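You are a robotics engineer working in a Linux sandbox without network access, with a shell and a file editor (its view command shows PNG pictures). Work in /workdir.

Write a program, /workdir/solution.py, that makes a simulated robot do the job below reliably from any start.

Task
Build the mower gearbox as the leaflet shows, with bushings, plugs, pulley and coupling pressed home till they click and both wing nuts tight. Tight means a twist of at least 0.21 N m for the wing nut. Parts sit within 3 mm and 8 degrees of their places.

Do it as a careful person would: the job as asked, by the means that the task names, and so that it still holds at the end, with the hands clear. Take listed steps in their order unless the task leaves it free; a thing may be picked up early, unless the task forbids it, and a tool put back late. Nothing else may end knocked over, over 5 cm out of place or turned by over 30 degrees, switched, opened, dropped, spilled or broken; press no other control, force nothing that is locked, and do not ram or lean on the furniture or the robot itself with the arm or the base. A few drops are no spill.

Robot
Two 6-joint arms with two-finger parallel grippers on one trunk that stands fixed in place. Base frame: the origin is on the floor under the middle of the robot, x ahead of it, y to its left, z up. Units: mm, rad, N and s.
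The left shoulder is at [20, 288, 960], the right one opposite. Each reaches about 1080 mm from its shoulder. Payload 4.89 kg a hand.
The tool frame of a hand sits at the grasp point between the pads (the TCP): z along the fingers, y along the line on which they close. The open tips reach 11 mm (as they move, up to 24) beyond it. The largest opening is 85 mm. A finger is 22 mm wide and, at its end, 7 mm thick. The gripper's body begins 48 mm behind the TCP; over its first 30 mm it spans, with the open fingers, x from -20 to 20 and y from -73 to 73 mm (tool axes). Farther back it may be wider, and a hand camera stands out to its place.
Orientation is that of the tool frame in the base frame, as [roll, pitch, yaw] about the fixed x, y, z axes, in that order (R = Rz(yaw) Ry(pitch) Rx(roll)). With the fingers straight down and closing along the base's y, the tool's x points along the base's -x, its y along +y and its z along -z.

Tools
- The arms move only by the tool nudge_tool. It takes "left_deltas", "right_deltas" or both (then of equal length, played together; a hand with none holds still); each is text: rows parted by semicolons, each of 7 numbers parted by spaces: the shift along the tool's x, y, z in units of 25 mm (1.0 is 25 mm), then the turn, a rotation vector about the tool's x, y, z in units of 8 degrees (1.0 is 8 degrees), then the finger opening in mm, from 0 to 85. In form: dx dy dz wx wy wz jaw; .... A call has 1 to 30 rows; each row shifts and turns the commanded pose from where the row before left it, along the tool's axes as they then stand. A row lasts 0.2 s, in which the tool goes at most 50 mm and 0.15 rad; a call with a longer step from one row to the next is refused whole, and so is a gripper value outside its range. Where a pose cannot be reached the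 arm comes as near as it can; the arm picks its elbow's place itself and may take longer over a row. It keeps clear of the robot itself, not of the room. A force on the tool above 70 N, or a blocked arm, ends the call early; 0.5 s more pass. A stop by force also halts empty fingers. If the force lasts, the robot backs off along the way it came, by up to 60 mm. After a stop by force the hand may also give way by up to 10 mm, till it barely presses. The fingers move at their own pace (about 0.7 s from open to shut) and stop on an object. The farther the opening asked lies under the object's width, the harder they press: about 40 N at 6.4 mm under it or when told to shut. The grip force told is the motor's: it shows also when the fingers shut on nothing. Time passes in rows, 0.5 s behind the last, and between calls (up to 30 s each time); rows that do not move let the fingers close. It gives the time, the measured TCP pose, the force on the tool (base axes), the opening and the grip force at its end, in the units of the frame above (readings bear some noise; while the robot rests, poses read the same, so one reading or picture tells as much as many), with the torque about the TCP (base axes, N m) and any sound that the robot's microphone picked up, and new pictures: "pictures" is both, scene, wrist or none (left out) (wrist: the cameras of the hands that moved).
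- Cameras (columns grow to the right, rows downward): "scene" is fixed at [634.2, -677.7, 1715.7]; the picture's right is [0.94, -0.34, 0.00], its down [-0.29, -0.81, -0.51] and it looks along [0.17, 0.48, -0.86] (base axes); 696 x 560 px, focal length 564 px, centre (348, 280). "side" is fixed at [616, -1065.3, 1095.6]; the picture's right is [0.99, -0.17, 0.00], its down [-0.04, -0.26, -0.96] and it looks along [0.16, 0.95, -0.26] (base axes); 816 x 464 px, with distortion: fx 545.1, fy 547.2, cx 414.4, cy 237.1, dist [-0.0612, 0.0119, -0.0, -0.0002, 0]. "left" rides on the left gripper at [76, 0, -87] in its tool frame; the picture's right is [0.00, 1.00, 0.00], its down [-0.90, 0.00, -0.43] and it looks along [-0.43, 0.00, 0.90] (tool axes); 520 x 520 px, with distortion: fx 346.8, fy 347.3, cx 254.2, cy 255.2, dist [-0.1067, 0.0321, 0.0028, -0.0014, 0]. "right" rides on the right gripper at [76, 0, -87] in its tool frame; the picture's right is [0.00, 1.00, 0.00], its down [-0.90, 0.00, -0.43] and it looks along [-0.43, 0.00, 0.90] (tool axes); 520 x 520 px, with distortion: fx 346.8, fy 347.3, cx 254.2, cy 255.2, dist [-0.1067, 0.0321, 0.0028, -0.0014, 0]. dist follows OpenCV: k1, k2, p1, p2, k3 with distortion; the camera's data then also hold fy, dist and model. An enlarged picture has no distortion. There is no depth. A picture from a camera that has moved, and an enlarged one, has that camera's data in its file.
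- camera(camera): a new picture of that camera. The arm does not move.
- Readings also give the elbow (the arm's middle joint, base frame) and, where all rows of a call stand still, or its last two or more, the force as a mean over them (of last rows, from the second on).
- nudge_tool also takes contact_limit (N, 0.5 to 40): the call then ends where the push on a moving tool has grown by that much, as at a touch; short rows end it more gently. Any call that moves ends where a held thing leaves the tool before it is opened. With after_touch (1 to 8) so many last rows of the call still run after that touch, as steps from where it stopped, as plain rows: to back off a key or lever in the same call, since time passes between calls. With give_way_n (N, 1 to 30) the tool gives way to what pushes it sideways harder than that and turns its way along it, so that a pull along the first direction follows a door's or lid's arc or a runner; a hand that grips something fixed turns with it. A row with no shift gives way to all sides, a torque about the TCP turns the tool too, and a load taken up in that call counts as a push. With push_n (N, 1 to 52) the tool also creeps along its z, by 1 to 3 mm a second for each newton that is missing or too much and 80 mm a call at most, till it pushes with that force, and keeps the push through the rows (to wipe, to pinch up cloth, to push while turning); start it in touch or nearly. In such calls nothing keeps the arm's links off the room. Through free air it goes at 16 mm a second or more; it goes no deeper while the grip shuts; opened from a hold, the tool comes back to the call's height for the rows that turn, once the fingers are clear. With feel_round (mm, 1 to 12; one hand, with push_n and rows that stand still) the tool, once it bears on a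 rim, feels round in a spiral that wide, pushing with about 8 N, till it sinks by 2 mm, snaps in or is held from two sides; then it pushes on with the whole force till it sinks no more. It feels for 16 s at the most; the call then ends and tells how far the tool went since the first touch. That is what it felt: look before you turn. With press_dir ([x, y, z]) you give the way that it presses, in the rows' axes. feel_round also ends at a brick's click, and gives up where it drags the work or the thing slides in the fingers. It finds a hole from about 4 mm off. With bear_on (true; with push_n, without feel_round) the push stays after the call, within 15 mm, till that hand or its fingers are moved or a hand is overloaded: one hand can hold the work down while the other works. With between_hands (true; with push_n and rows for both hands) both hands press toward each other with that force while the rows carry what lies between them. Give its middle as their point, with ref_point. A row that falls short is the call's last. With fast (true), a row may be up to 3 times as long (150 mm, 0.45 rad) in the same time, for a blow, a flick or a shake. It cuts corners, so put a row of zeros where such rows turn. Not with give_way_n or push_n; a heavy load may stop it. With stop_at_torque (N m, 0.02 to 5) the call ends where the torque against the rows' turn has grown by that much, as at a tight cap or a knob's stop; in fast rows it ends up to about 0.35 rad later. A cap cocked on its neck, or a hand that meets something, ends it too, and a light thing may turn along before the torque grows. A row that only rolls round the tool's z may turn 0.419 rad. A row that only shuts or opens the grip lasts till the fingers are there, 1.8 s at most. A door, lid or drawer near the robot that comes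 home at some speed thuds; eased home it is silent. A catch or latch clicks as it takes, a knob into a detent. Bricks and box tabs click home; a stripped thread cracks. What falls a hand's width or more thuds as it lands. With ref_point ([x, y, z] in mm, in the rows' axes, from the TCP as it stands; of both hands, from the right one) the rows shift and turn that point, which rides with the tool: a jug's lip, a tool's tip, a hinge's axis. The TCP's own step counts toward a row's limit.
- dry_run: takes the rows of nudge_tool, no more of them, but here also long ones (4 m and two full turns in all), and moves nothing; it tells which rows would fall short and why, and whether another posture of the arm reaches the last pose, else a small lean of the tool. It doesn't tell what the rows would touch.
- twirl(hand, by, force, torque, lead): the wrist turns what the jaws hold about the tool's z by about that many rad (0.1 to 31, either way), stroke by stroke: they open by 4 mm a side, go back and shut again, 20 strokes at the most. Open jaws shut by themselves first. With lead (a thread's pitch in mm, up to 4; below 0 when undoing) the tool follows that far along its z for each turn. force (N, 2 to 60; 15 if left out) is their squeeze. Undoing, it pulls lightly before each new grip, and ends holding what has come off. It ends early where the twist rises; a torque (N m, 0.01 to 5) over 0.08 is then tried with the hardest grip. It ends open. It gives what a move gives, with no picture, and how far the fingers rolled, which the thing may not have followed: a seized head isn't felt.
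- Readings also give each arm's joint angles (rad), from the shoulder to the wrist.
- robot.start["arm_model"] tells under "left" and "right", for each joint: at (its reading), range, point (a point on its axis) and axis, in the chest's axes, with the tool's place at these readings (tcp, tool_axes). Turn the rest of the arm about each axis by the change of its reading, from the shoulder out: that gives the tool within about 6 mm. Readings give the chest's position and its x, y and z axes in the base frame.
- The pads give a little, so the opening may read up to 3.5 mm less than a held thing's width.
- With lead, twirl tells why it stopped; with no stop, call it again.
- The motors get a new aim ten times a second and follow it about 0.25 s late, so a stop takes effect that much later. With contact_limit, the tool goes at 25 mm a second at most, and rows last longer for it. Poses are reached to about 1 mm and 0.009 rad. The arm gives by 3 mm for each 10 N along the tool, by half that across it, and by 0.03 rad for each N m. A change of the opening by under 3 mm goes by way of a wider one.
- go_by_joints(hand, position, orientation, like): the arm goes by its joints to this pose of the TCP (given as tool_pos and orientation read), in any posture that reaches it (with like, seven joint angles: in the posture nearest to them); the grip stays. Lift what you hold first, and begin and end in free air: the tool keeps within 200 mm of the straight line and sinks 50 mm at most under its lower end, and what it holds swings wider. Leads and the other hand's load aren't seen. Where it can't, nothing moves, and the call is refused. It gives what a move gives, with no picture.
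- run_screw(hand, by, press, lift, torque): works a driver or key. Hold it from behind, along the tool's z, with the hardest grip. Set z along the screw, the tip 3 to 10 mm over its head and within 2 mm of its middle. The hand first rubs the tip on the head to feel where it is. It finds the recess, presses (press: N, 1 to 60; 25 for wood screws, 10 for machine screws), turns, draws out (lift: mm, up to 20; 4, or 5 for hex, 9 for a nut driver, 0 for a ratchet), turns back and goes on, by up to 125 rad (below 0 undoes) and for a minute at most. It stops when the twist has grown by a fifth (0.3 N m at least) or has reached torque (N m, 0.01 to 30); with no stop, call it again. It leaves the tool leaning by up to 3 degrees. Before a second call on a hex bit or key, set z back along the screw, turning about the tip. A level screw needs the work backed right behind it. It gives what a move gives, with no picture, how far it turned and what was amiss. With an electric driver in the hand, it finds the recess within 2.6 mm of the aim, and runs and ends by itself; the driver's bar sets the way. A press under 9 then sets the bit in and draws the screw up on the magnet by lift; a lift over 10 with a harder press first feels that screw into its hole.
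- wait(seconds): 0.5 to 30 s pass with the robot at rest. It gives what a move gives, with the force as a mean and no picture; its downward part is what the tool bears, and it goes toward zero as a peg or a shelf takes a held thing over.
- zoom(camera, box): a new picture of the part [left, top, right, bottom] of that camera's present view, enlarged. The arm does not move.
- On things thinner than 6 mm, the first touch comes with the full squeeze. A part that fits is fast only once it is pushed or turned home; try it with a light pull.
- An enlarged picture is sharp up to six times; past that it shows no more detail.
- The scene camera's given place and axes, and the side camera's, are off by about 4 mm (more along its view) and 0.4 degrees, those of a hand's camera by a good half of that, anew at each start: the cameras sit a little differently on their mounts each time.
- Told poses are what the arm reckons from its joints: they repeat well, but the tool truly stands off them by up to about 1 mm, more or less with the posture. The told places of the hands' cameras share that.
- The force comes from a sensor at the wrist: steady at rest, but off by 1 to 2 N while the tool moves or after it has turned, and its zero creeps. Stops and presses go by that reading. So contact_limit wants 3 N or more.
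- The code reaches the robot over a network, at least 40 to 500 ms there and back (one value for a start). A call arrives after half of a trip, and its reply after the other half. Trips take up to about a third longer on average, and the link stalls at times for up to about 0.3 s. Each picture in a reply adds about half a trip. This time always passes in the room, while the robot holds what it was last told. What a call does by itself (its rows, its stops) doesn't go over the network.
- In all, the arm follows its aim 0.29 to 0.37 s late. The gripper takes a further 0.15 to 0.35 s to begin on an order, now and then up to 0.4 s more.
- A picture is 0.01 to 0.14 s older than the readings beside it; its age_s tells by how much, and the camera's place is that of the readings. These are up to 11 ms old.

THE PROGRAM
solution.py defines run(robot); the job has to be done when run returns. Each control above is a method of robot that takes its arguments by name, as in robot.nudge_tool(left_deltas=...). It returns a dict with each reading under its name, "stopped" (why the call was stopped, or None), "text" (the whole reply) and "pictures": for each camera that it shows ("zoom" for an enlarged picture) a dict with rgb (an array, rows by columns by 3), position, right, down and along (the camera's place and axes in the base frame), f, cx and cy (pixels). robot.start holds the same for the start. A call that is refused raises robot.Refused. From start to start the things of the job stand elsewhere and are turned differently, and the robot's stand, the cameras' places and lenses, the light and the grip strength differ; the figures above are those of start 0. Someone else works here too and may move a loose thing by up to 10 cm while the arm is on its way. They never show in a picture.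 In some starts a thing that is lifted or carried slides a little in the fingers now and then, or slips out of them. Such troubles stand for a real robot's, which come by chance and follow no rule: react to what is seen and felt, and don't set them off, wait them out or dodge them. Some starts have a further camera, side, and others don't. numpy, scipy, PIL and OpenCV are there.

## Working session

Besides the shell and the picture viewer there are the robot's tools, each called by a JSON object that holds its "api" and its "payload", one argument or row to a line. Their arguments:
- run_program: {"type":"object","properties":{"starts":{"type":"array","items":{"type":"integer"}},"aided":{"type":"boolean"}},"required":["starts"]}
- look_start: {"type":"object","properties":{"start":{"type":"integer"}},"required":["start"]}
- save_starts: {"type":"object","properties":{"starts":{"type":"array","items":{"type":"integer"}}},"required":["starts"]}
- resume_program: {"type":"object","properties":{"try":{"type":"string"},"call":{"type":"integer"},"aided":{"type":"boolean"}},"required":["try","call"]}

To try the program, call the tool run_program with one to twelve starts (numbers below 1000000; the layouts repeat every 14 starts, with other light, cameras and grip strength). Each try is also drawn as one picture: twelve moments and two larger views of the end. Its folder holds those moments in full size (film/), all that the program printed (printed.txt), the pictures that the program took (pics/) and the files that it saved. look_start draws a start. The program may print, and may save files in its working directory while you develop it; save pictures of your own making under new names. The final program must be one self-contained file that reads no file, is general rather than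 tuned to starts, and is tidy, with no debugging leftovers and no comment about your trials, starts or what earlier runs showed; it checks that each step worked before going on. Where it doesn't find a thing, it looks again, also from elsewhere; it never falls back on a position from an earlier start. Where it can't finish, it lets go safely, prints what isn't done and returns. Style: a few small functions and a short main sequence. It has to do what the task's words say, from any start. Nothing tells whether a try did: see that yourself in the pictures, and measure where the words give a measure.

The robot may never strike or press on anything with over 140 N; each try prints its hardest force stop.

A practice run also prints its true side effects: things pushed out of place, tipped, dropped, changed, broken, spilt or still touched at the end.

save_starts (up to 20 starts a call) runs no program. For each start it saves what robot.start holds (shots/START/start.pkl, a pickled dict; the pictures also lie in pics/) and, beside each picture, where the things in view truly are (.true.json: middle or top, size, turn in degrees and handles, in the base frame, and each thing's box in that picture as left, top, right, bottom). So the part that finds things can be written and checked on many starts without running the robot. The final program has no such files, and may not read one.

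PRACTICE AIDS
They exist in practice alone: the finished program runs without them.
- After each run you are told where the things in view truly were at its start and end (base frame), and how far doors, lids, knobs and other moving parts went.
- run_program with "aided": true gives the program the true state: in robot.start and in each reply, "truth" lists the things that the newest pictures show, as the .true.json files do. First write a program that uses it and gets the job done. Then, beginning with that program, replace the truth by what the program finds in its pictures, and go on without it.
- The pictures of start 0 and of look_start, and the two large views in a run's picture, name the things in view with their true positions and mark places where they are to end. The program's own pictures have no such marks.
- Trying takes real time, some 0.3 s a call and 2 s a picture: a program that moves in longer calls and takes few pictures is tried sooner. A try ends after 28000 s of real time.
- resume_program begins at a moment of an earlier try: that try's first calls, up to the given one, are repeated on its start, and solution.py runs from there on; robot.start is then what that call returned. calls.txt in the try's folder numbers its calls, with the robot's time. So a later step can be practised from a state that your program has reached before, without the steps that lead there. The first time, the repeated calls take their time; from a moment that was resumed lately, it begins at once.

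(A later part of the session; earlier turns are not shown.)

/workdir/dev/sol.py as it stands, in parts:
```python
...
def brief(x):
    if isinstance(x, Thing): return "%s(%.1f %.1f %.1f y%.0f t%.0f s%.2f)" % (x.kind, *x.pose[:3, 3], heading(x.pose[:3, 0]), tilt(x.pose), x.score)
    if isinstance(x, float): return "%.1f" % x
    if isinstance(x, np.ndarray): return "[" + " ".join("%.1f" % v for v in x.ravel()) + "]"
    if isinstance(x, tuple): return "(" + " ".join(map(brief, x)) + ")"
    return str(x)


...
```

```bash
cd /workdir
cat > dev/brief.sh <<'E'
#!/bin/sh
# brief.sh RUN: only the unusual lines
grep -v "close \|align \|held \|picked\|heard: snap$" /workdir/runs/$1*/printed.txt | cut -c1-${2:-170}
E
chmod +x dev/brief.sh; dev/brief.sh 032_start0 | sed -n '9,200p' | grep -v stroke | awk '!(/plan/ && prev~/plan/){print} {prev=$0}' | head -75
```

```text
 196 STEP bushing 
 196 plan bushing(714.5 -61.7 740.0 y-1 t0 s0.74) left [0.0 -0.0] [0.0 0.0] (24.0 6.5 9) seat 
 216 sunk 8.5 [0.3 -0.2 -0.1] 
 224 pressed [-0.3 -0.4 -0.4] [-0.1 -0.2 1.3] {'heard': 1, 'snap': 1} 
 227 inspect bushing(829.4 -39.9 756.0 y-2 t0 s0.84) [0.0 0.1 0.0] v37
 227 STEP bushing 
 227 plan bushing(718.6 6.4 740.0 y-1 t0 s0.74) left [0.0 5.0] [0.0 5.0] (24.0 6.5 9) seat 
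 243 sunk 17.0 [-0.4 -0.1 0.3] 
 247 sunk 18.2 [-1.3 0.0 0.4] 
 252 sunk 9.1 [0.1 -0.3 -0.4] 
 260 pressed [-0.1 -0.1 -1.2] [-0.3 0.4 1.5] {'heard': 2, 'snap': 2} 
 263 inspect bushing(829.5 -80.6 755.6 y0 t0 s0.84) [-0.0 0.1 -0.4] v41
 263 STEP bushing 
 263 plan bushing(803.0 -283.3 740.0 y-4 t0 s0.71) right [0.0 -0.0] [0.0 0.0] (24.0 6.5 9) seat 
 292 sunk 9.0 [-0.2 0.3 0.0] 
 299 pressed [0.6 -0.3 0.5] [0.2 0.0 1.4] {'heard': 3, 'snap': 3} 
 302 inspect bushing(829.9 -120.9 756.1 y-3 t0 s0.84) [0.0 0.0 0.1] v45
 302 STEP bushing 
 302 plan bushing(681.3 -218.3 740.0 y-1 t0 s0.68) right [0.0 -0.0] [0.0 0.0] (24.0 6.5 9) seat 
 319 sunk 9.3 [-0.3 -0.2 -0.4] 
 327 pressed [0.1 0.1 0.7] [0.2 -0.3 1.6] {'heard': 4, 'snap': 4} 
 330 inspect bushing(829.6 -161.4 756.7 y-2 t0 s0.82) [0.0 -0.0 0.7] v48
 330 STEP pinion 
 330 plan pinion(963.8 -25.3 740.0 y5 t0 s0.60) right [15.0 20.0] [15.0 20.0] (10.0 6.5 -1) seat 
 348 sunk 19.0 [-0.4 0.2 -1.3] 
 354 sunk 20.2 [-0.6 -0.2 -0.6] 
    heard: pop
 368 sunk 1.4 [-2.1 -0.5 4.2] 
 372 inspect pinion(830.0 -39.9 756.3 y4 t0 s0.66) [0.1 -0.4 0.3] v54
 372 STEP pin 
 372 plan pin(912.2 -430.8 745.9 y-90 t0 s1.00) right [15.0 -0.0] [15.0 0.0] (10.0 6.5 1.8) seat 
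 395 sunk 1.4 [0.2 -0.6 -0.5] 
 398 inspect pin(829.6 -80.4 756.0 y-84 t0 s0.79) [-0.1 0.2 -0.0] v58
 398 STEP pin 
 398 plan pin(912.2 -474.8 745.9 y-90 t0 s1.00) right [15.0 -0.0] [15.0 0.0] (10.0 6.5 -1) seat 
 421 sunk -0.1 [-0.6 -0.6 0.7] 
 424 inspect pin(829.9 -120.9 755.9 y-89 t0 s0.88) [0.0 -0.0 -0.1] v62
 424 STEP gear 
 424 plan gear(777.4 -401.0 740.0 y22 t0 s0.57) right [15.0 10.0] [-90.0 10.0] (34.7 6.5 0) seat 
 451 sunk 0.5 [0.0 0.0 1.7] 
 454 inspect gear(829.4 -80.6 777.1 y-75 t0 s0.71) [-0.4 0.0 0.1] v66
 454 STEP spacer 
 454 plan spacer(637.9 -19.6 740.0 y1 t0 s0.60) right [-90.0 5.0] [-60.0 5.0] (17.9 6.5 17.7) seat 
 473 sunk 18.1 [-1.1 -0.1 0.4] 
 476 inspect spacer(829.9 -121.2 777.2 y31 t0 s0.63) [0.3 0.2 0.2] v69
 476 STEP gear 
 476 plan gear(799.2 -530.2 740.0 y-66 t0 s0.56) right [-60.0 -0.0] [-60.0 0.0] (34.5 6.5 0) seat 
 503 sunk 0.2 [-0.2 0.8 0.1] 
 506 inspect gear(830.0 -121.2 788.6 y-62 t0 s0.63) [0.4 0.1 0.6] v73
 506 STEP spacer 
 506 plan spacer(735.3 -462.1 740.0 y3 t0 s0.64) right [-60.0 -0.0] [-60.0 -0.0] (17.9 6.5 1) seat 
 527 sunk 0.6 [0.1 -0.1 -0.3] 
 530 inspect spacer(829.7 -80.7 797.5 y6 t0 s0.64) [0.1 0.1 -0.5] v76
 530 STEP output 
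 530 plan output(957.4 -370.5 740.0 y-5 t0 s0.59) right [-60.0 -0.0] [-60.0 -0.0] (10.0 6.5 -1) seat 
 552 sunk 0.5 [0.3 0.8 -1.7] 
 556 inspect output(829.8 -161.7 757.0 y1 t0 s0.70) [0.1 0.1 1.0] v80
 556 STEP gasket 
 556 plan gasket(912.3 146.9 753.8 y80 t0 s0.70) left [80.1 -0.0] [89.9 0.0] (9.7 4.0 14.8) seat 
 585 sunk 15.4 [0.4 -0.2 -0.4] 
 588 inspect gasket(829.6 -100.5 780.5 y90 t0 s0.69) [0.1 0.0 0.5] v83
 588 STEP cover 
 588 plan cover(714.3 212.3 739.8 y26 t0 s0.69) right [25.8 5.0] [89.9 5.0] (22.0 6.5 -1) seat 
 625 sunk -0.1 [1.0 0.0 -0.2] 
 628 inspect cover(829.4 -100.8 782.0 y90 t0 s0.52) [-0.2 0.2 0.5] v87
 628 STEP nut 
 628 plan nut(692.1 -370.9 740.0 y-92 t0 s0.60) right [88.3 -0.0] [90.0 -0.0] (14.0 6.5 4.5) seat 
 650 sunk 5.5 [0.0 0.5 0.0] 
 838 inspect nut(789.3 -100.7 815.3 y-123 t0 s0.65) [0.2 -0.3 -0.2] v91
 838 STEP nut 
Traceback (most recent call last):
```

```bash
cd /workdir; grep -h "held" runs/032_start0/printed.txt | cut -c1-120 | awk 'NR%2==1' ; grep -h "stop\|pop\|LOST\|sunk" runs/032_start14/printed.txt | cut -c1-120 | tr '\n' ';'
```

```text
 212 held steady 0.84 [0.8 -0.0 -0.0] tilt 0.3 slid 0.84 [0.8 -0.0 -0.0] tilt 0.3 v36
 244 held steady 0.83 [-0.6 -0.0 -0.3] tilt 0.8 slid 0.83 [-0.6 -0.0 -0.3] tilt 0.8 v40
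 286 held steady 0.80 [0.3 -0.1 0.0] tilt 0.7 slid 0.80 [0.3 -0.1 0.0] tilt 0.7 v43
 316 held steady 0.82 [0.0 0.1 0.0] tilt 0.0 slid 0.82 [-0.0 0.1 0.0] tilt 0.0 v47
 345 held steady 0.65 [-0.0 0.0 0.0] tilt 0.0 slid 0.66 [-0.0 0.0 0.0] tilt 0.0 v51
 351 held steady 0.62 [0.3 0.1 -0.3] tilt 0.3 slid 0.62 [0.3 0.1 -0.3] tilt 0.3 v53
 389 held steady 0.69 [0.2 -0.1 -0.0] tilt 0.5 slid 0.67 [0.7 0.1 -0.9] tilt 0.2 v56
 415 held steady 0.76 [0.3 -0.0 -0.0] tilt 0.3 slid 0.75 [0.3 0.0 -0.0] tilt 0.3 v60
 443 held steady 0.66 [-0.1 -0.1 0.1] tilt 0.6 slid 0.67 [-0.1 -0.0 0.2] tilt 0.6 v64
 469 held steady 0.75 [0.0 0.1 -0.0] tilt 0.0 slid 0.75 [0.1 -0.0 -0.2] tilt 0.0 v68
 498 held steady 0.64 [-0.0 0.0 0.0] tilt 0.3 slid 0.64 [-0.0 0.0 0.0] tilt 0.3 v72
 546 held steady 0.68 [-0.1 -0.1 0.1] tilt 1.2 slid 0.67 [-0.1 -0.0 0.3] tilt 1.2 v78
 580 held steady 0.73 [-0.1 0.1 -0.1] tilt 0.0 slid 0.73 [-0.1 0.1 -0.2] tilt 0.0 v82
 619 held steady 0.76 [0.0 0.0 -0.0] tilt 0.0 slid 0.77 [0.0 0.0 -0.0] tilt 0.0 v86
 646 held steady 0.74 [-0.0 0.1 -0.2] tilt 0.0 slid 0.74 [-0.0 0.1 -0.2] tilt 0.0 v90
 238 sunk 9.3 [-0.7 0.6 -0.1] ; 269 sunk 16.8 [-0.7 -0.2 -0.4] ; 274 sunk 17.5 [-0.1 0.0 -0.4] ; 294 sunk 7.1 [-0.2 1.2 0.4] ; 336 sunk 16.8 [0.6 -0.4 0.0] ; 342 sunk 17.2 [-0.3 0.3 -0.6] ;   stop: stopped in row 3 (right hand): it sank and bears again, or is held from two sides; the commanded pose is now th; 351 sunk 9.1 [0.2 0.6 -0.8] ; 384 sunk 17.0 [-1.4 -0.8 0.7] ; 390 sunk 17.4 [-1.4 -0.3 1.1] ;   stop: stopped in row 3 (right hand): it sank and bears again, or is held from two sides; the commanded pose is now th; 395 sunk 8.2 [0.0 -0.3 0.2] ; 430 sunk 0.2 [0.1 0.1 2.7] ; 458 sunk 2.4 [0.1 0.0 -0.4] ; 488 sunk -0.0 [-0.6 0.3 0.5] ; 522 sunk 0.0 [0.5 0.9 0.1] ; 546 sunk 18.9 [0.0 0.3 0.3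] ; 579 sunk 0.2 [-0.3 0.2 0.2] ; 610 sunk 0.8 [0.0 -0.3 -0.1] ; 639 sunk 0.4 [-0.5 -0.4 0.7] ; 676 sunk 14.4 [1.0 0.4 0.1] ; 721 sunk -0.3 [0.1 0.2 -0.9] ; 751 sunk 5.9 [0.1 -0.4 3.7] ;
```

```bash
cd /workdir/dev; wc -l src/*; cat src/00_head.py src/10_shapes.py
```

```text
   81 src/00_head.py
  273 src/10_shapes.py
  291 src/20_vision.py
  205 src/30_arm.py
  165 src/40_bench.py
  137 src/50_plan.py
  322 src/60_work.py
   44 src/90_dev.py
 1518 total
"""Builds the mower gearbox as its leaflet shows.

Every thing on the bench has a solid model. The hand cameras find and measure the things by
matching the models' edges and colours. A planner picks a grip that reaches both the part and
its seat; parts that lie too far off or have toppled are set down nearer, or upright, first.
Lengths are in mm, angles in degrees, and poses are 4 x 4 matrices in the base frame.
"""
import functools
import itertools
import re
from collections import Counter, namedtuple

import cv2
import numpy as np
from numpy.linalg import inv, norm
from scipy.ndimage import maximum_filter1d, minimum_filter
from scipy.spatial import cKDTree
from scipy.spatial.transform import Rotation

cv2.setNumThreads(1)

TABLE = 740.0
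UP = np.array([0.0, 0.0, 1.0])


class Trouble(Exception):
    """A step cannot be finished."""


class Lost(Trouble):
    """The part has left the fingers."""


class Hindered(Trouble):
    """A move did not get to its end."""


# ---------------------------------------------------------------- poses

def shift(x=0.0, y=0.0, z=0.0):
    pose = np.eye(4)
    pose[:3, 3] = x, y, z
    return pose


def turn(x=0.0, y=0.0, z=0.0):
    """The pose turned by this rotation vector."""
    pose = np.eye(4)
    pose[:3, :3] = cv2.Rodrigues(np.radians([x, y, z]))[0]
    return pose


def turn_between(a, b):
    """The rotation vector that takes pose a's axes to pose b's."""
    return Rotation.from_matrix(b[:3, :3] @ a[:3, :3].T).as_rotvec(degrees=True)


def nudged(pose, move=(0, 0, 0), spin=(0, 0, 0)):
    """The pose moved, and turned about its own origin, along the base's axes."""
    return shift(*(pose[:3, 3] + move)) @ turn(*spin) @ shift(*-pose[:3, 3]) @ pose


def carried(pose, points):
    return points @ pose[:3, :3].T + pose[:3, 3]


def heading(vector):
    return np.degrees(np.arctan2(vector[1], vector[0]))


def tilt(pose):
    return np.degrees(np.arccos(np.clip(pose[2, 2], -1, 1)))


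def wrapped(angle, period=360.0):
    return (angle + period / 2) % period - period / 2


def unit(vectors):
    return vectors / np.maximum(norm(vectors, axis=-1, keepdims=True), 1e-9)


# ---------------------------------------------------------------- shapes

def ring(radius, stretch=0.0):
    """A circle, or two half circles whose middles lie at +-stretch along x."""
    a = np.radians(np.arange(3.75, 360, 7.5))
    return np.c_[radius * np.cos(a) + stretch * np.sign(np.cos(a)), radius * np.sin(a)]


def box(x, y):
    return np.array([[x, y], [-x, y], [-x, -y], [x, -y]], float)


def cog(teeth, flank, phase=0.0):
    """A wheel with a tooth at the phase; the flank lists (radius, half width) from the root out."""
    tooth = [(r, -w, 0) for r, w in flank] + [(r, w, 0) for r, w in flank[::-1]]
    return np.vstack([carried(turn(z=phase + 360 * k / teeth), np.array(tooth, float))[:, :2]
                      for k in range(teeth)])


def along(outline, spacing):
    """Evenly spaced points on a closed outline, and its direction at each."""
    closed = np.vstack([outline, outline[:1]])
    sides = np.diff(closed, axis=0)
    run = np.r_[0, np.cumsum(norm(sides, axis=1))]
    count = max(16, int(run[-1] / spacing))
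    at = (np.arange(count) + 0.37) * run[-1] / count
    side = np.searchsorted(run, at) - 1
    return closed[side] + unit(sides)[side] * (at - run[side])[:, None], unit(sides)[side]


class Solid:
    """A prism or frustum over a star-shaped outline; without paint it is a cavity."""

    def __init__(self, paint, outline, low, high, taper=1.0, at=np.eye(4)):
        self.paint, self.outline, self.low, self.high = paint, outline, low, high
        self.taper, self.at, self.back = taper, at, inv(at)
        rim = along(outline, np.abs(outline).max() / 200)[0]
        self.radii = np.interp(np.linspace(-np.pi, np.pi, 1441), np.arctan2(rim[:, 1], rim[:, 0]),
                               norm(rim, axis=1), period=2 * np.pi)
        self.extent = self.radii.max() * max(taper, 1) + 0.2
        self.foot = self.level(outline, low)
        self.rise = self.level(outline, high) - self.foot
        self.normals = np.cross(np.roll(self.foot, -1, 0) - self.foot, self.rise)

    def level(self, flat, z):
        """Points of the outline's plane as they lie at height z."""
        return carried(self.at, np.c_[flat * self.scale(z), np.full(len(flat), z)])

    def scale(self, z):
        return 1 + (self.taper - 1) * (z - self.low) / (self.high - self.low)

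    def holds(self, points):
        """The indices of the points that lie inside."""
        z = points @ self.back[2, :3] + self.back[2, 3]
        near = np.flatnonzero((z > self.low) & (z <= self.high))
        x, y, z = carried(self.back, points[near]).T
        r = np.hypot(x, y)
        keep = r < self.extent
        rim = self.radii[((np.arctan2(y[keep], x[keep]) + np.pi) * (720 / np.pi) + 0.5).astype(int)]
        return near[keep][r[keep] < rim * self.scale(z[keep]) + (-0.06 if self.paint else 0.06)]


def lathe(paint, *profile, at=np.eye(4)):
    """The solids of a turned piece with this rising profile of (radius, height)."""
    return [Solid(paint, ring(r0), z0, z1, r1 / r0, at)
            for (r0, z0), (r1, z1) in zip(profile, profile[1:]) if z1 > z0]


class Shape:
    """Solids laid together in order, with points on their edges and their skin."""

    def __init__(self, solids, spacing, symmetry=0, two_way=False):
        self.solids, self.spacing, self.symmetry, self.two_way = solids, spacing, symmetry, two_way
        self.edges, self.tangents = self.find_edges()
        self.skin, self.paints = self.find_skin()
        self.hull = np.vstack([self.edges, self.skin])
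        self.bounds = np.stack([self.hull.min(0), self.hull.max(0)])
        self.height = self.bounds[1, 2]
        self.radius = norm(self.hull[:, :2], axis=1).max()
        self.size = norm(self.hull - UP * self.height / 2, axis=1).max()

    def filled(self, points):
        flat = points.reshape(-1, 3)
        inside = np.zeros(len(flat), bool)
        for solid in self.solids:
            inside[solid.holds(flat)] = solid.paint is not None
        return inside.reshape(points.shape[:-1])

    def creased(self, points, tangents):
        """Which points lie on an edge of the whole shape, not buried and not on a flat."""
        across = unit(np.cross(tangents, [0.267, 0.535, 0.802]))
        a = np.radians(np.arange(0, 360, 15))[:, None, None]
        count = self.filled(points + 0.45 * (np.cos(a) * across + np.sin(a) * np.cross(tangents, across))).sum(0)
        return (count > 1) & (count < 23) & (np.abs(count - 11.5) > 1.5)

    def find_edges(self):
        points, tangents = [], []
        levels = {z for solid in self.solids for z in (solid.low, solid.high)}
        for solid in self.solids:
            flat, way = along(solid.outline, self.spacing)
            for z in sorted(z for z in levels if solid.low <= z <= solid.high):
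                points.append(solid.level(flat, z))
                tangents.append(way @ solid.at[:3, :2].T)
        points, tangents = np.vstack(points), np.vstack(tangents)
        keep = np.flatnonzero(self.creased(points, tangents))
        keep = np.delete(keep, cKDTree(points[keep]).query_pairs(0.3 * self.spacing, output_type="ndarray")[:, 1])
        return points[keep], tangents[keep]

    def find_skin(self):
        points, paints = [], []
        step = 2 * self.spacing
        for solid in (s for s in self.solids if s.paint):
            rings = max(1, int(solid.radii.min() / step))
            found = [solid.level(along(solid.outline * (k + 0.6) / rings, step)[0], z)
                     for k in range(rings) for z in (solid.low, solid.high)]
            rings = max(1, int((solid.high - solid.low) / step))
            found += [solid.level(along(solid.outline, step)[0], solid.low + (solid.high - solid.low) * (k + 0.5) / rings)
                      for k in range(rings)]
            points += found
            paints += [solid.paint] * sum(map(len, found))
        points = np.vstack(points)
        count = self.filled(points + 0.3 * np.vstack([np.eye(3), -np.eye(3)])[:, None]).sum(0)
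        keep = (count > 0) & (count < 6)
        return points[keep], np.array(paints)[keep]

    def stances(self):
        """The poses in which it can rest on a flat at height zero, the upright one first."""
        cells = np.stack(np.meshgrid(*np.linspace(*self.bounds, 25).T), -1)
        centre = cells[self.filled(cells)].mean(0)
        rolls = np.arange(0, 180, 3) if self.symmetry == 180 else [0]
        turns = np.array([[turn(y=tip) @ turn(z=roll) for roll in rolls] for tip in range(1, 101 if self.two_way else 181)])
        heights = (turns[..., 2, :3] @ (centre - self.edges).T).max(-1)
        rests = (heights <= minimum_filter(heights, (25, 9), mode=("nearest", "wrap")))
        rests[:15], rests[179:, 1:] = False, False
        return [np.eye(4)] + [shift(z=-carried(pose, self.hull)[:, 2].min()) @ pose for pose in turns[rests]]

    def contours(self, eye):
        """Points and directions of the lines where the sides turn away from the eye."""
        points, tangents = [np.zeros((0, 3))], [np.zeros((0, 3))]
        for solid in self.solids:
            count = int((solid.high - solid.low) / self.spacing)
            if count and solid.paint:
                facing = (solid.normals * (eye - solid.foot)).sum(1) > 0
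                turns = facing != np.roll(facing, 1)
                parts = (np.arange(count)[:, None, None] + 0.5) / count
                points.append((solid.foot[turns] + parts * solid.rise[turns]).reshape(-1, 3))
                tangents.append(np.tile(unit(solid.rise[turns]), (count, 1)))
        return np.vstack(points), np.vstack(tangents)

    def hides(self, points, eye):
        """Which points the shape covers as seen from the eye."""
        ways = unit(eye - points)
        crossings = (self.bounds[:, None] - points) / (ways + 1e-9)
        enter, leave = np.maximum(crossings.min(0).max(1), 0), crossings.max(0).min(1)
        hidden = np.zeros(len(points), bool)
        for steps in (np.array([0.6, 1.1, 1.8, 3.0]), np.arange(4.5, 120, 2.0)):
            depth = enter + steps[:, None]
            step, ray = np.nonzero((depth < leave) & ~hidden)
            hidden[ray[self.filled(points[ray] + depth[step, ray, None] * ways[ray])]] = True
        return hidden


PITCH, STUD = 40.5, 40.2
SMALL_FLANK = ((11.9, 1.5), (14.4, 1.75), (15.8, 1.4), (17.4, 0.65))
BIG_FLANK = ((21.9, 1.6), (24.4, 1.8), (25.8, 1.45), (27.35, 0.8))
WING = np.array([(6.5, 2), (14, 7.5), (16, 14), (13, 19), (8.5, 18), (5.5, 9.5)]) - (10.5, 11)
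HOLES = [shift(PITCH * (k - 1.5)) for k in range(4)]
STUDS = [shift(0, STUD * side) for side in (-1, 1)]
RACK_HOLES = [shift(x) for x in (-91, -15.5, 46, 90)]


def rod(length):
    return lathe("steel", (3.5, 0), (5, 1.5), (5, length - 1.5), (3.5, length))


def bore(radius, low, high, at=np.eye(4)):
    return [Solid(None, ring(radius), low, high, at=at)]


def at_each(places, make):
    return [solid for place in places for solid in make(place)]


def make_shapes():
    small, big, long = cog(12, SMALL_FLANK), cog(20, BIG_FLANK, 9), 1.5 * PITCH
    corners = [shift(x, y) for x, y in box(115, 58)]
    slope = shift(z=2) @ turn(y=-59.5)
    panels = [slope @ shift(50.5 + 87 * row, 101.3 * (column - 1.5)) for row in range(3) for column in range(4)]
    return {
        "bushing": Shape(lathe("copper", (8.2, 0), (8.9, 0.7), (8.9, 18), (11.2, 18), (12, 18.8), (12, 20.2), (11.2, 21))
                         + lathe(None, (5.15, -1), (5.15, 20), (6.1, 21.01)), 1.2),
        "plug": Shape(lathe("red", (5.4, 0), (5.4, 6), (8, 6), (8, 13.1), (6.5, 14.6)), 1.0),
        "spacer": Shape(lathe("blue", (8.4, 0), (8.95, 0.6), (8.95, 10.4), (8.4, 11))
                        + lathe(None, (5.3, -1), (5.3, 10.4), (5.9, 11.01)), 1.0, two_way=True),
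        "pulley": Shape(lathe("black", (25, 0), (25, 2.5), (17, 7), (17, 11), (25, 15.5), (25, 18),
                              (11, 18), (11, 25.5), (9.5, 27)) + bore(5.1, -1, 20), 2.0),
        "coupling": Shape(lathe("yellow", (13, 0), (13, 22)) + bore(5.1, -1, 20)
                          + [Solid("yellow", cog(6, ((6.4, 3.2), (9.0, 1.5), (10.0, 0.5))), 22, 31)], 1.3, 60),
        "nut": Shape(lathe("brass", (7, 0), (7, 9)) + bore(3.3, -1, 10)
                     + [Solid("brass", WING, -2.2, 2.2, at=turn(z=z) @ shift(10.5, 0, 11) @ turn(x=90))
                        for z in (0, 180)], 1.0, 180),
        "pin": Shape(rod(66), 1.5, two_way=True),
        "gear": Shape([Solid("cream", big, 0, 10), Solid("cream", small, 10, 21)] + bore(5.3, -1, 22), 1.7, 90),
        "pinion": Shape(rod(83) + [Solid("grey", small, 21, 31)], 1.7, 30),
        "output": Shape(rod(83) + lathe("steel", (9, 21), (9, 42)) + [Solid("black", big, 42, 52)], 1.7, 18),
        "gasket": Shape([Solid("green", ring(41.2, long), 0, 1.5), Solid(None, ring(31.5, long), -1, 2)]
                        + at_each(STUDS, lambda at: lathe("green", (9, 0), (9, 1.5), at=at) + bore(3.5, -1, 2, at)),
                        2.5, 180),
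        "cover": Shape([Solid("grey", ring(41.2, long), 0, 3), Solid("grey", ring(35.1, long), 3, 34),
                        Solid("grey", ring(11, PITCH / 2), 34, 48)]
                       + at_each(STUDS, lambda at: lathe("grey", (9, 0), (9, 34), at=at) + bore(3.3, -1, 35, at))
                       + at_each(HOLES, lambda at: bore(5.4, -1, 49, at)), 3.0, 180),
        "base": Shape([Solid("slate", box(125, 68), 0, 8), Solid("grey", ring(41.2, long), 8, 40),
                       Solid(None, ring(31.5, long), 34, 41), Solid("yellow", box(7.5, 26), 8, 8.4, at=shift(-114))]
                      + at_each(STUDS, lambda at: lathe("grey", (9, 8), (9, 40), (3, 40), (3, 91), at=at))
                      + at_each(HOLES, lambda at: bore(9.1, 16, 35, at))
                      + at_each(corners, lambda at: lathe("steel", (5, 8), (5, 11), at=at)), 3.0, 360),
        "rack": Shape([Solid("wood", box(110.5, 32), 0, 18)]
                      + at_each(RACK_HOLES, lambda at: bore(5.3, 6, 19, at)), 3.0, 360),
        "stand": Shape([Solid("wood", box(55, 8.5), 0, 10)]
                       + [Solid("wood", box(7, 53.5), 0, 14, at=shift(x)) for x in (-61.5, 61.5)], 3.0, 180),
        "leaflet": Shape([Solid("paper", box(150, 210), -2, 0, at=slope @ shift(150))]
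                         + at_each(panels, lambda at: [Solid("paper", box(43.1, 50.2), 0, 1, at=at)])
                         + [Solid("slate", box(24.3, 44.8), 1, 2, at=slope @ shift(44.3, -153.3))], 6.0, 360),
    }


SHAPES = make_shapes()


class Thing:
    """Something on the bench: its kind, its pose and how well it matched the picture."""

    def __init__(self, kind, pose, score=1.0):
        self.kind, self.pose, self.score = kind, pose, score
        self.shape = SHAPES[kind]

    @property
    def middle(self):
        return carried(self.pose, UP * self.shape.height / 2)

    @property
    def period(self):
        """The turn about the vertical after which it looks the same."""
        return self.shape.symmetry if abs(self.pose[2, 2]) > 0.995 else 360

    @property
    def span(self):
        """How far it reaches from the vertical through its middle."""
        return norm((self.points() - self.middle)[:, :2], axis=1).max()

    def points(self):
        return carried(self.pose, self.shape.hull)

    def moved(self, move=(0, 0, 0), spin=(0, 0, 0), score=None):
        """The thing moved, and turned about its middle."""
        pose = shift(*(self.middle + move)) @ turn(*spin) @ shift(*-self.middle) @ self.pose
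        return Thing(self.kind, pose, self.score if score is None else score)

    def hides(self, points, eye):
        back = inv(self.pose)
        return self.shape.hides(carried(back, points), carried(back, eye))

    def neighbours(self, things, gap=60.0):
        return [other for other in things if other is not self
                and norm((other.middle - self.middle)[:2]) < self.shape.size + other.shape.size + gap]

    def behind(self, other, eye):
        """Whether the other thing covers most of this one."""
        return bool(self.neighbours([other], 150)) and other.hides(self.points()[spread(len(self.shape.hull), 20)], eye).mean() > 0.6
```

```bash
cd /workdir/dev; cat src/20_vision.py
```

```text
# ---------------------------------------------------------------- pictures

class View:
    """A pinhole picture with its camera's pose, its edges and its colours."""

    def __init__(self, picture, pose, white=None):
        self.rgb, self.f = picture["rgb"], picture["f"]
        self.lens = np.array([[self.f, 0, picture["cx"]], [0, self.f, picture["cy"]], [0, 0, 1]])
        self.place(pose)
        self.soft = cv2.GaussianBlur(np.sqrt(self.rgb.astype(np.float32) / 255), (0, 0), 0.8)
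        self.free = np.zeros(self.rgb.shape[:2], np.float32)
        self.free[3:-3, 3:-3] = 1
        self.white = self.table_colour() if white is None else white
        self.maps = {}

    def place(self, pose):
        self.pose, self.eye, self.matrix = pose, pose[:3, 3], self.lens @ inv(pose)[:3]

    def table_colour(self):
        pixels = self.rgb[::4, ::4].reshape(-1, 3).astype(np.float32)
        light = pixels.min(1)
        return np.median(pixels[light >= np.percentile(light, 50)], axis=0)

    def project(self, points, moves=None):
        """The points' pixels; with moves, a row of pixels for each point."""
        seen = (points @ self.matrix[:, :3].T + self.matrix[:, 3]).T
        if moves is not None:
            seen = np.float32(seen)[:, :, None] + np.float32(self.matrix[:, :3] @ moves.T)[:, None]
        depth = np.maximum(seen[2], 1)
        return np.stack([seen[0] / depth, seen[1] / depth], -1)

    def grain(self, point):
        """The mm that a pixel spans at this point."""
        return (point - self.eye) @ self.pose[:3, 2] / self.f

    def normals(self, points, tangents):
        way = unit(self.project(points + 0.05 * tangents) - self.project(points))
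        return np.c_[way[:, 1], -way[:, 0]]

    def blot(self, points):
        """Marks the picture as of no use where these points' hull shows."""
        cv2.fillConvexPoly(self.free, cv2.convexHull(np.clip(self.project(points), -9e3, 9e3).astype(np.int32)), 0)

    def read(self, image, pixels):
        pixels = np.asarray(pixels, np.float32)
        flat = pixels.reshape(len(pixels), -1, 2)
        return cv2.remap(image, flat, None, cv2.INTER_LINEAR).reshape(pixels.shape[:-1] + image.shape[2:])

    def edge_map(self, blur):
        """The edges' directions as doubled angles, so that clutter and flats both average to nothing."""
        if blur not in self.maps:
            soft = cv2.GaussianBlur(self.soft, (0, 0), blur / 2)
            gx, gy = cv2.Sobel(soft, -1, 1, 0, scale=0.125), cv2.Sobel(soft, -1, 0, 1, scale=0.125)
            xx, xy, yy = (cv2.GaussianBlur((a * b).sum(2), (0, 0), blur / 2) for a, b in ((gx, gx), (gx, gy), (gy, gy)))
            total = xx + yy
            total = 0.75 * total + 0.25 * cv2.dilate(total, np.ones((2 * blur + 3,) * 2)) + (FAINT / np.sqrt(blur)) ** 2
            self.maps[blur] = np.dstack([xx - yy, 2 * xy]) * (self.free / total)[..., None]
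        return self.maps[blur]

    def paint_map(self, paint):
        """From 0 to 1, how much each pixel looks like this paint."""
        if "hsv" not in self.maps:
            self.maps["hsv"] = cv2.cvtColor(self.soft ** 2 * np.float32(255 / self.white), cv2.COLOR_RGB2HSV)
        if paint not in self.maps:
            hue, strength, light = cv2.split(self.maps["hsv"])
            hues, strengths, lights = PAINTS[paint]
            match = np.interp(strength, strengths, (0, 1, 1, 0)) * np.interp(light, lights, (0, 1, 1, 0))
            if hues:
                match *= np.interp((hue - hues[0]) % 360 + hues[0], hues, (0, 1, 1, 0))
            self.maps[paint] = match.astype(np.float32) * self.free
        return self.maps[paint]

    def paint_share(self, points, paints, moves=np.zeros((1, 3))):
        """For each move, the share of the points that show their paint."""
        pixels = self.project(points, moves)
        return sum(self.read(self.paint_map(p), pixels[paints == p]).sum(0) for p in set(paints)) / len(points)

    def outline(self, thing, others=(), most=2000):
        """The points and directions, in its own frame, of the thing's edges that face the camera."""
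        shape, eye = thing.shape, carried(inv(thing.pose), self.eye)
        points, tangents = (np.vstack(pair) for pair in zip((shape.edges, shape.tangents), shape.contours(eye)))
        keep = np.flatnonzero(np.abs((tangents * unit(eye - points)).sum(1)) < 0.95)
        keep = keep[spread(len(keep), most)]
        points, tangents = points[keep], tangents[keep]
        keep = ~shape.hides(points, eye)
        for other in others:
            keep[keep] = ~other.hides(carried(thing.pose, points[keep]), self.eye)
        return points[keep], tangents[keep]

    def patches(self, thing, others=(), most=200):
        """A few visible points of the thing's skin, and their paints."""
        some = np.flatnonzero(thing.shape.paints != "paper")
        some = some[spread(len(some), most)]
        points, paints = carried(thing.pose, thing.shape.skin[some]), thing.shape.paints[some]
        keep = np.ones(len(points), bool)
        for other in (thing, *others):
            keep[keep] = ~other.hides(points[keep], self.eye)
        return points[keep], paints[keep]

    def painted(self, thing, others=()):
        """The share of what shows of the thing that has its paint."""
        points, paints = self.patches(thing, others)
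        if not len(points):
            return 0.0
        return self.paint_share(points, paints)[0] / max(self.read(self.free, self.project(points)).mean(), 0.1)


FAINT = 0.012
ANY = (-1, 0, 9, 10)
PAINTS = {  # where hue, strength and lightness (against the table) begin, are full, and end
    "red": ((-30, -15, 10, 18), (0.25, 0.5, 9, 10), ANY),
    "copper": ((5, 15, 35, 48), (0.15, 0.4, 9, 10), ANY),
    "wood": ((10, 20, 36, 45), (0.15, 0.3, 9, 10), ANY),
    "brass": ((28, 38, 60, 75), (0.1, 0.3, 9, 10), ANY),
    "yellow": ((30, 40, 58, 70), (0.3, 0.55, 9, 10), ANY),
    "green": ((90, 120, 170, 190), (0.1, 0.3, 9, 10), ANY),
    "blue": ((185, 200, 230, 250), (0.2, 0.45, 9, 10), ANY),
    "black": (None, ANY, (-1, 0, 0.45, 0.7)),
    "slate": (None, (-1, 0, 0.35, 0.5), (-1, 0, 0.65, 0.85)),
    "grey": (None, (-1, 0, 0.2, 0.35), (0.15, 0.3, 9, 10)),
    "steel": (None, (-1, 0, 0.5, 0.8), (0.05, 0.2, 9, 10)),
    "cream": (None, (-1, 0, 0.25, 0.4), (0.25, 0.5, 9, 10)),
}


def spread(count, most):
    """The indices of at most so many out of count, drawn evenly."""
    return np.unique((np.arange(most) * 0.618034 % 1 * count).astype(int)) if count > most else np.arange(count)


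def rarity(normals):
    """Weights for edge points such that a few that run their own way count as much as many that run alike."""
    bins = np.round(np.arctan2(normals[:, 1], normals[:, 0]) * 4 / np.pi).astype(int) % 4
    weights = 1 / (np.bincount(bins)[bins] + 0.08 * len(bins))
    return weights / weights.sum()


def scan(view, thing, moves, step, others=()):
    """Scores the thing at each of these moves, which lie a step apart. A few points weed out most of them."""
    points, tangents = view.outline(thing, others, 220)
    patches, paints = view.patches(thing, others, 60)
    if len(points) < 12 or not len(patches):
        return np.zeros(len(moves))
    points = carried(thing.pose, points)
    normals = view.normals(points, tangents @ thing.pose[:3, :3].T)
    (nx, ny), shares = normals.T, np.cumsum(rarity(normals))
    ways = np.float32(np.c_[nx * nx - ny * ny, 2 * nx * ny])
    edges = view.edge_map(int(np.clip(np.round(0.8 * step / view.grain(thing.middle)), 1, 6)))

    def rate(moves, few):
        some, spots = np.searchsorted(shares, (np.arange(2 * few) + 0.5) / (2 * few)), spread(len(patches), few)
        pixels = view.project(points[some], moves)
        shown = np.maximum(view.read(view.free, pixels[::3]).mean(0), 0.7)
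        edge = (view.read(edges, pixels) @ ways[some, :, None]).mean(0)[:, 0]
        return blend(edge / shown, view.paint_share(patches[spots], paints[spots], moves) / shown)

    score = np.zeros(len(moves))
    likely = np.argsort(-rate(moves, 10))[:len(moves) // 30 + 200] if len(moves) > 500 else slice(None)
    score[likely] = rate(moves[likely], 80)
    return score


def blend(edge, paint):
    return edge * (0.35 + 0.65 * np.minimum(paint / 0.8, 1))


def grid(reach, step, axes=np.eye(3)[:2]):
    """Moves along two axes, as rows and columns."""
    a, b = (np.arange(-n, n + 1) * step for n in np.ceil(np.broadcast_to(reach, 2) / step))
    return a[:, None, None] * axes[0] + b[:, None] * axes[1]


def peaks(score, apart, least):
    """The grid places of the score's local maxima, best first."""
    tops = np.argwhere((score >= cv2.dilate(score, np.ones((2 * apart + 1,) * 2))) & (score > least))
    return sorted(map(tuple, tops), key=lambda top: -score[top])


def edge_pulls(view, pose, outline, reach):
    """For the outline's points: where they are, how far off (mm) the nearest edge lies in the picture,
    along which way, and how much that edge counts."""
    points = carried(pose, outline[0])
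    pixels = view.project(points)
    normals = view.normals(points, outline[1] @ pose[:3, :3].T)
    grain = view.grain(points)
    span = max(reach / np.median(grain), 1.5)
    offsets = np.linspace(-1, 1, 25) * (span + 1)
    line = pixels[:, None] + offsets[:, None] * normals[:, None]
    ways = np.stack([normals, normals[:, ::-1] * (1, -1)])[:, :, None]
    across, beside = (((view.read(view.soft, line + 0.7 * way) - view.read(view.soft, line - 0.7 * way)) ** 2).sum(2)
                      for way in ways)
    slope = np.sqrt(across)
    before, top, after = slope[:, :-2], slope[:, 1:-1], slope[:, 2:]
    at = offsets[1:-1] + (before - after) / np.minimum(before - 2 * top + after, -1e-9) / 2 * (offsets[1] - offsets[0])
    clear = (np.maximum(across - 2 * beside, 0) / (across + beside + (1.4 * FAINT) ** 2))[:, 1:-1]
    weight = (top >= before) & (top > after) & (view.read(view.free, line)[:, 1:-1] > 0.99)
    weight = weight * clear * np.exp(-2 * np.minimum(np.abs(at) / span, 3) ** 2)
    best = (np.arange(len(points)), (weight * top ** 0.3).argmax(1))
    pull = normals @ view.matrix[:2, :3] - (normals * pixels).sum(1)[:, None] * view.matrix[2, :3]
    return points, np.where(weight[best] > 0, at[best], 0) * grain, pull / view.f, weight[best]


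def twist_rows(points, pulls, about):
    """How the pulled distances change with a move (mm) and a spin (degrees) about a point."""
    return np.c_[pulls, np.radians(np.cross(points - about, pulls))]


STANDING = np.diag([5, 5, 0.15, 0.02, 0.02, 10])


def fit(view, thing, slack=STANDING, reach=2.0, others=()):
    """Lays the thing's edges on the picture's. The columns of slack are the moves and spins
    about its middle that it may well be off by. Returns the thing so placed, with its score."""
    outline = view.outline(thing, others, 1200)
    if len(outline[0]) < 12:
        return Thing(thing.kind, thing.pose, 0.0)
    about, pose, amounts = thing.middle, thing.pose, np.zeros(slack.shape[1])
    noise = 0.35 + view.grain(about)
    for span in np.geomspace(reach, min(reach, 0.3 + 1.2 * view.grain(about)), 7):
        points, off, pulls, weight = edge_pulls(view, pose, outline, span)
        rows = twist_rows(points, pulls, about) @ slack
        weighted = rows.T * weight / noise ** 2
        amounts += np.linalg.solve(weighted @ rows + np.eye(len(amounts)), weighted @ off - amounts)
        pose = thing.moved(*np.split(slack @ amounts, 2)).pose
    found = Thing(thing.kind, pose)
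    rows = twist_rows(points, pulls, found.middle)
    found.firmness = rows.T * weight / noise ** 2 @ rows
    shares = rarity(view.normals(points, outline[1] @ pose[:3, :3].T))
    shown = max(view.read(view.free, view.project(points)) @ shares, 0.25 if thing.shape.size > 50 else 0.5)
    found.score = blend(weight @ shares / shown, view.painted(found, others)).item()
    return found


LOOSE = np.diag([5, 5, 5, 0.5, 0.5, 2])


def candidates(view, thing, reach, step, swing, others=(), least=0.0):
    """The best matches for the thing shifted within reach and turned within swing, best first."""
    count = max(1, round(np.radians(swing) * thing.span / step))
    turns = [thing.moved(spin=UP * yaw) for yaw in (np.arange(count) - (count - 1) / 2) * 2 * swing / count]
    moves = grid(reach, step)
    scores = np.stack([scan(view, t, moves.reshape(-1, 3), step, others).reshape(moves.shape[:2]) for t in turns])
    best, which = scores.max(0), scores.argmax(0)
    return [turns[which[top]].moved(moves[top], score=best[top]) for top in peaks(best, 3, least)]


def locate(view, thing, reach, swing=0, slack=STANDING, others=()):
    """Finds the thing again within so many mm and degrees of where it is thought to be."""
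    step = max(view.grain(thing.middle), reach / 15, thing.span / 45, 0.5)
    best = candidates(view, thing, reach, step, swing, others, -1)[0]
    return fit(view, best, slack, 1 + step, others)


def detect(view, thing, reach, step, most, known=()):
    """Things of this kind and stance, turned any way, within reach of this one's place.
    What would lie behind or within a known thing is passed over."""
    guesses = candidates(view, thing, reach, step, thing.period / 2, least=0.1)
    in_sight = (guess for guess in guesses[:6 * most] if not any(guess.behind(other, view.eye) for other in known))
    swing = thing.period / 2 if thing.period <= 90 else np.degrees(1.5 * step / thing.span)
    return [locate(view, guess, 1.5 * step, swing, others=guess.neighbours(known)) for guess in itertools.islice(in_sight, most)]


def adjust_mount(shots, things):
    """From views of things at rest, each with the index of its thing, works out how the camera truly sits.
    Returns that correction, and the things as they stand in this arm's reckoning."""
    mount = np.eye(4)
    play = np.diag(np.square([0.2, 0.2, 0.2, 0.1, 0.1, 0.1]))
    prior = np.diag(1 / np.square([2.5, 2.5, 2.5, 0.25, 0.25, 0.25] + [9, 9, 0.6, 0.04, 0.04, 9] * len(things)))
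    told, total = [view.pose for view, _ in shots], np.zeros(len(prior))
    for reach in (9, 2, 1):
        left, right = prior.copy(), -prior @ total
        for (view, k), pose in zip(shots, told):
            view.place(pose @ mount)
            thing = things[k]
            seen = locate(view, thing, reach, 0, LOOSE) if reach > 2 else fit(view, thing, LOOSE, reach)
            if seen.score < 0.25:
                continue
            axes, rows = view.pose[:3, :3], np.zeros((6, len(prior)))
            rows[:3, :3] = rows[3:, 3:6] = -axes
            rows[:3, 3:6] = np.radians(np.cross(thing.middle - view.eye, axes.T)).T
            rows[:, 6 + 6 * k:12 + 6 * k] = np.eye(6)
            weighted = rows.T @ seen.firmness @ inv(np.eye(6) + play @ seen.firmness)
            left += weighted @ rows
            right += weighted @ np.r_[seen.middle - thing.middle, turn_between(thing.pose, seen.pose)]
        change = np.linalg.solve(left, right)
        total += change
        mount = shift(*total[:3]) @ turn(*total[3:6])
        things = [t.moved(c[:3], c[3:]) for t, c in zip(things, change[6:].reshape(-1, 6))]
    return mount, things
```

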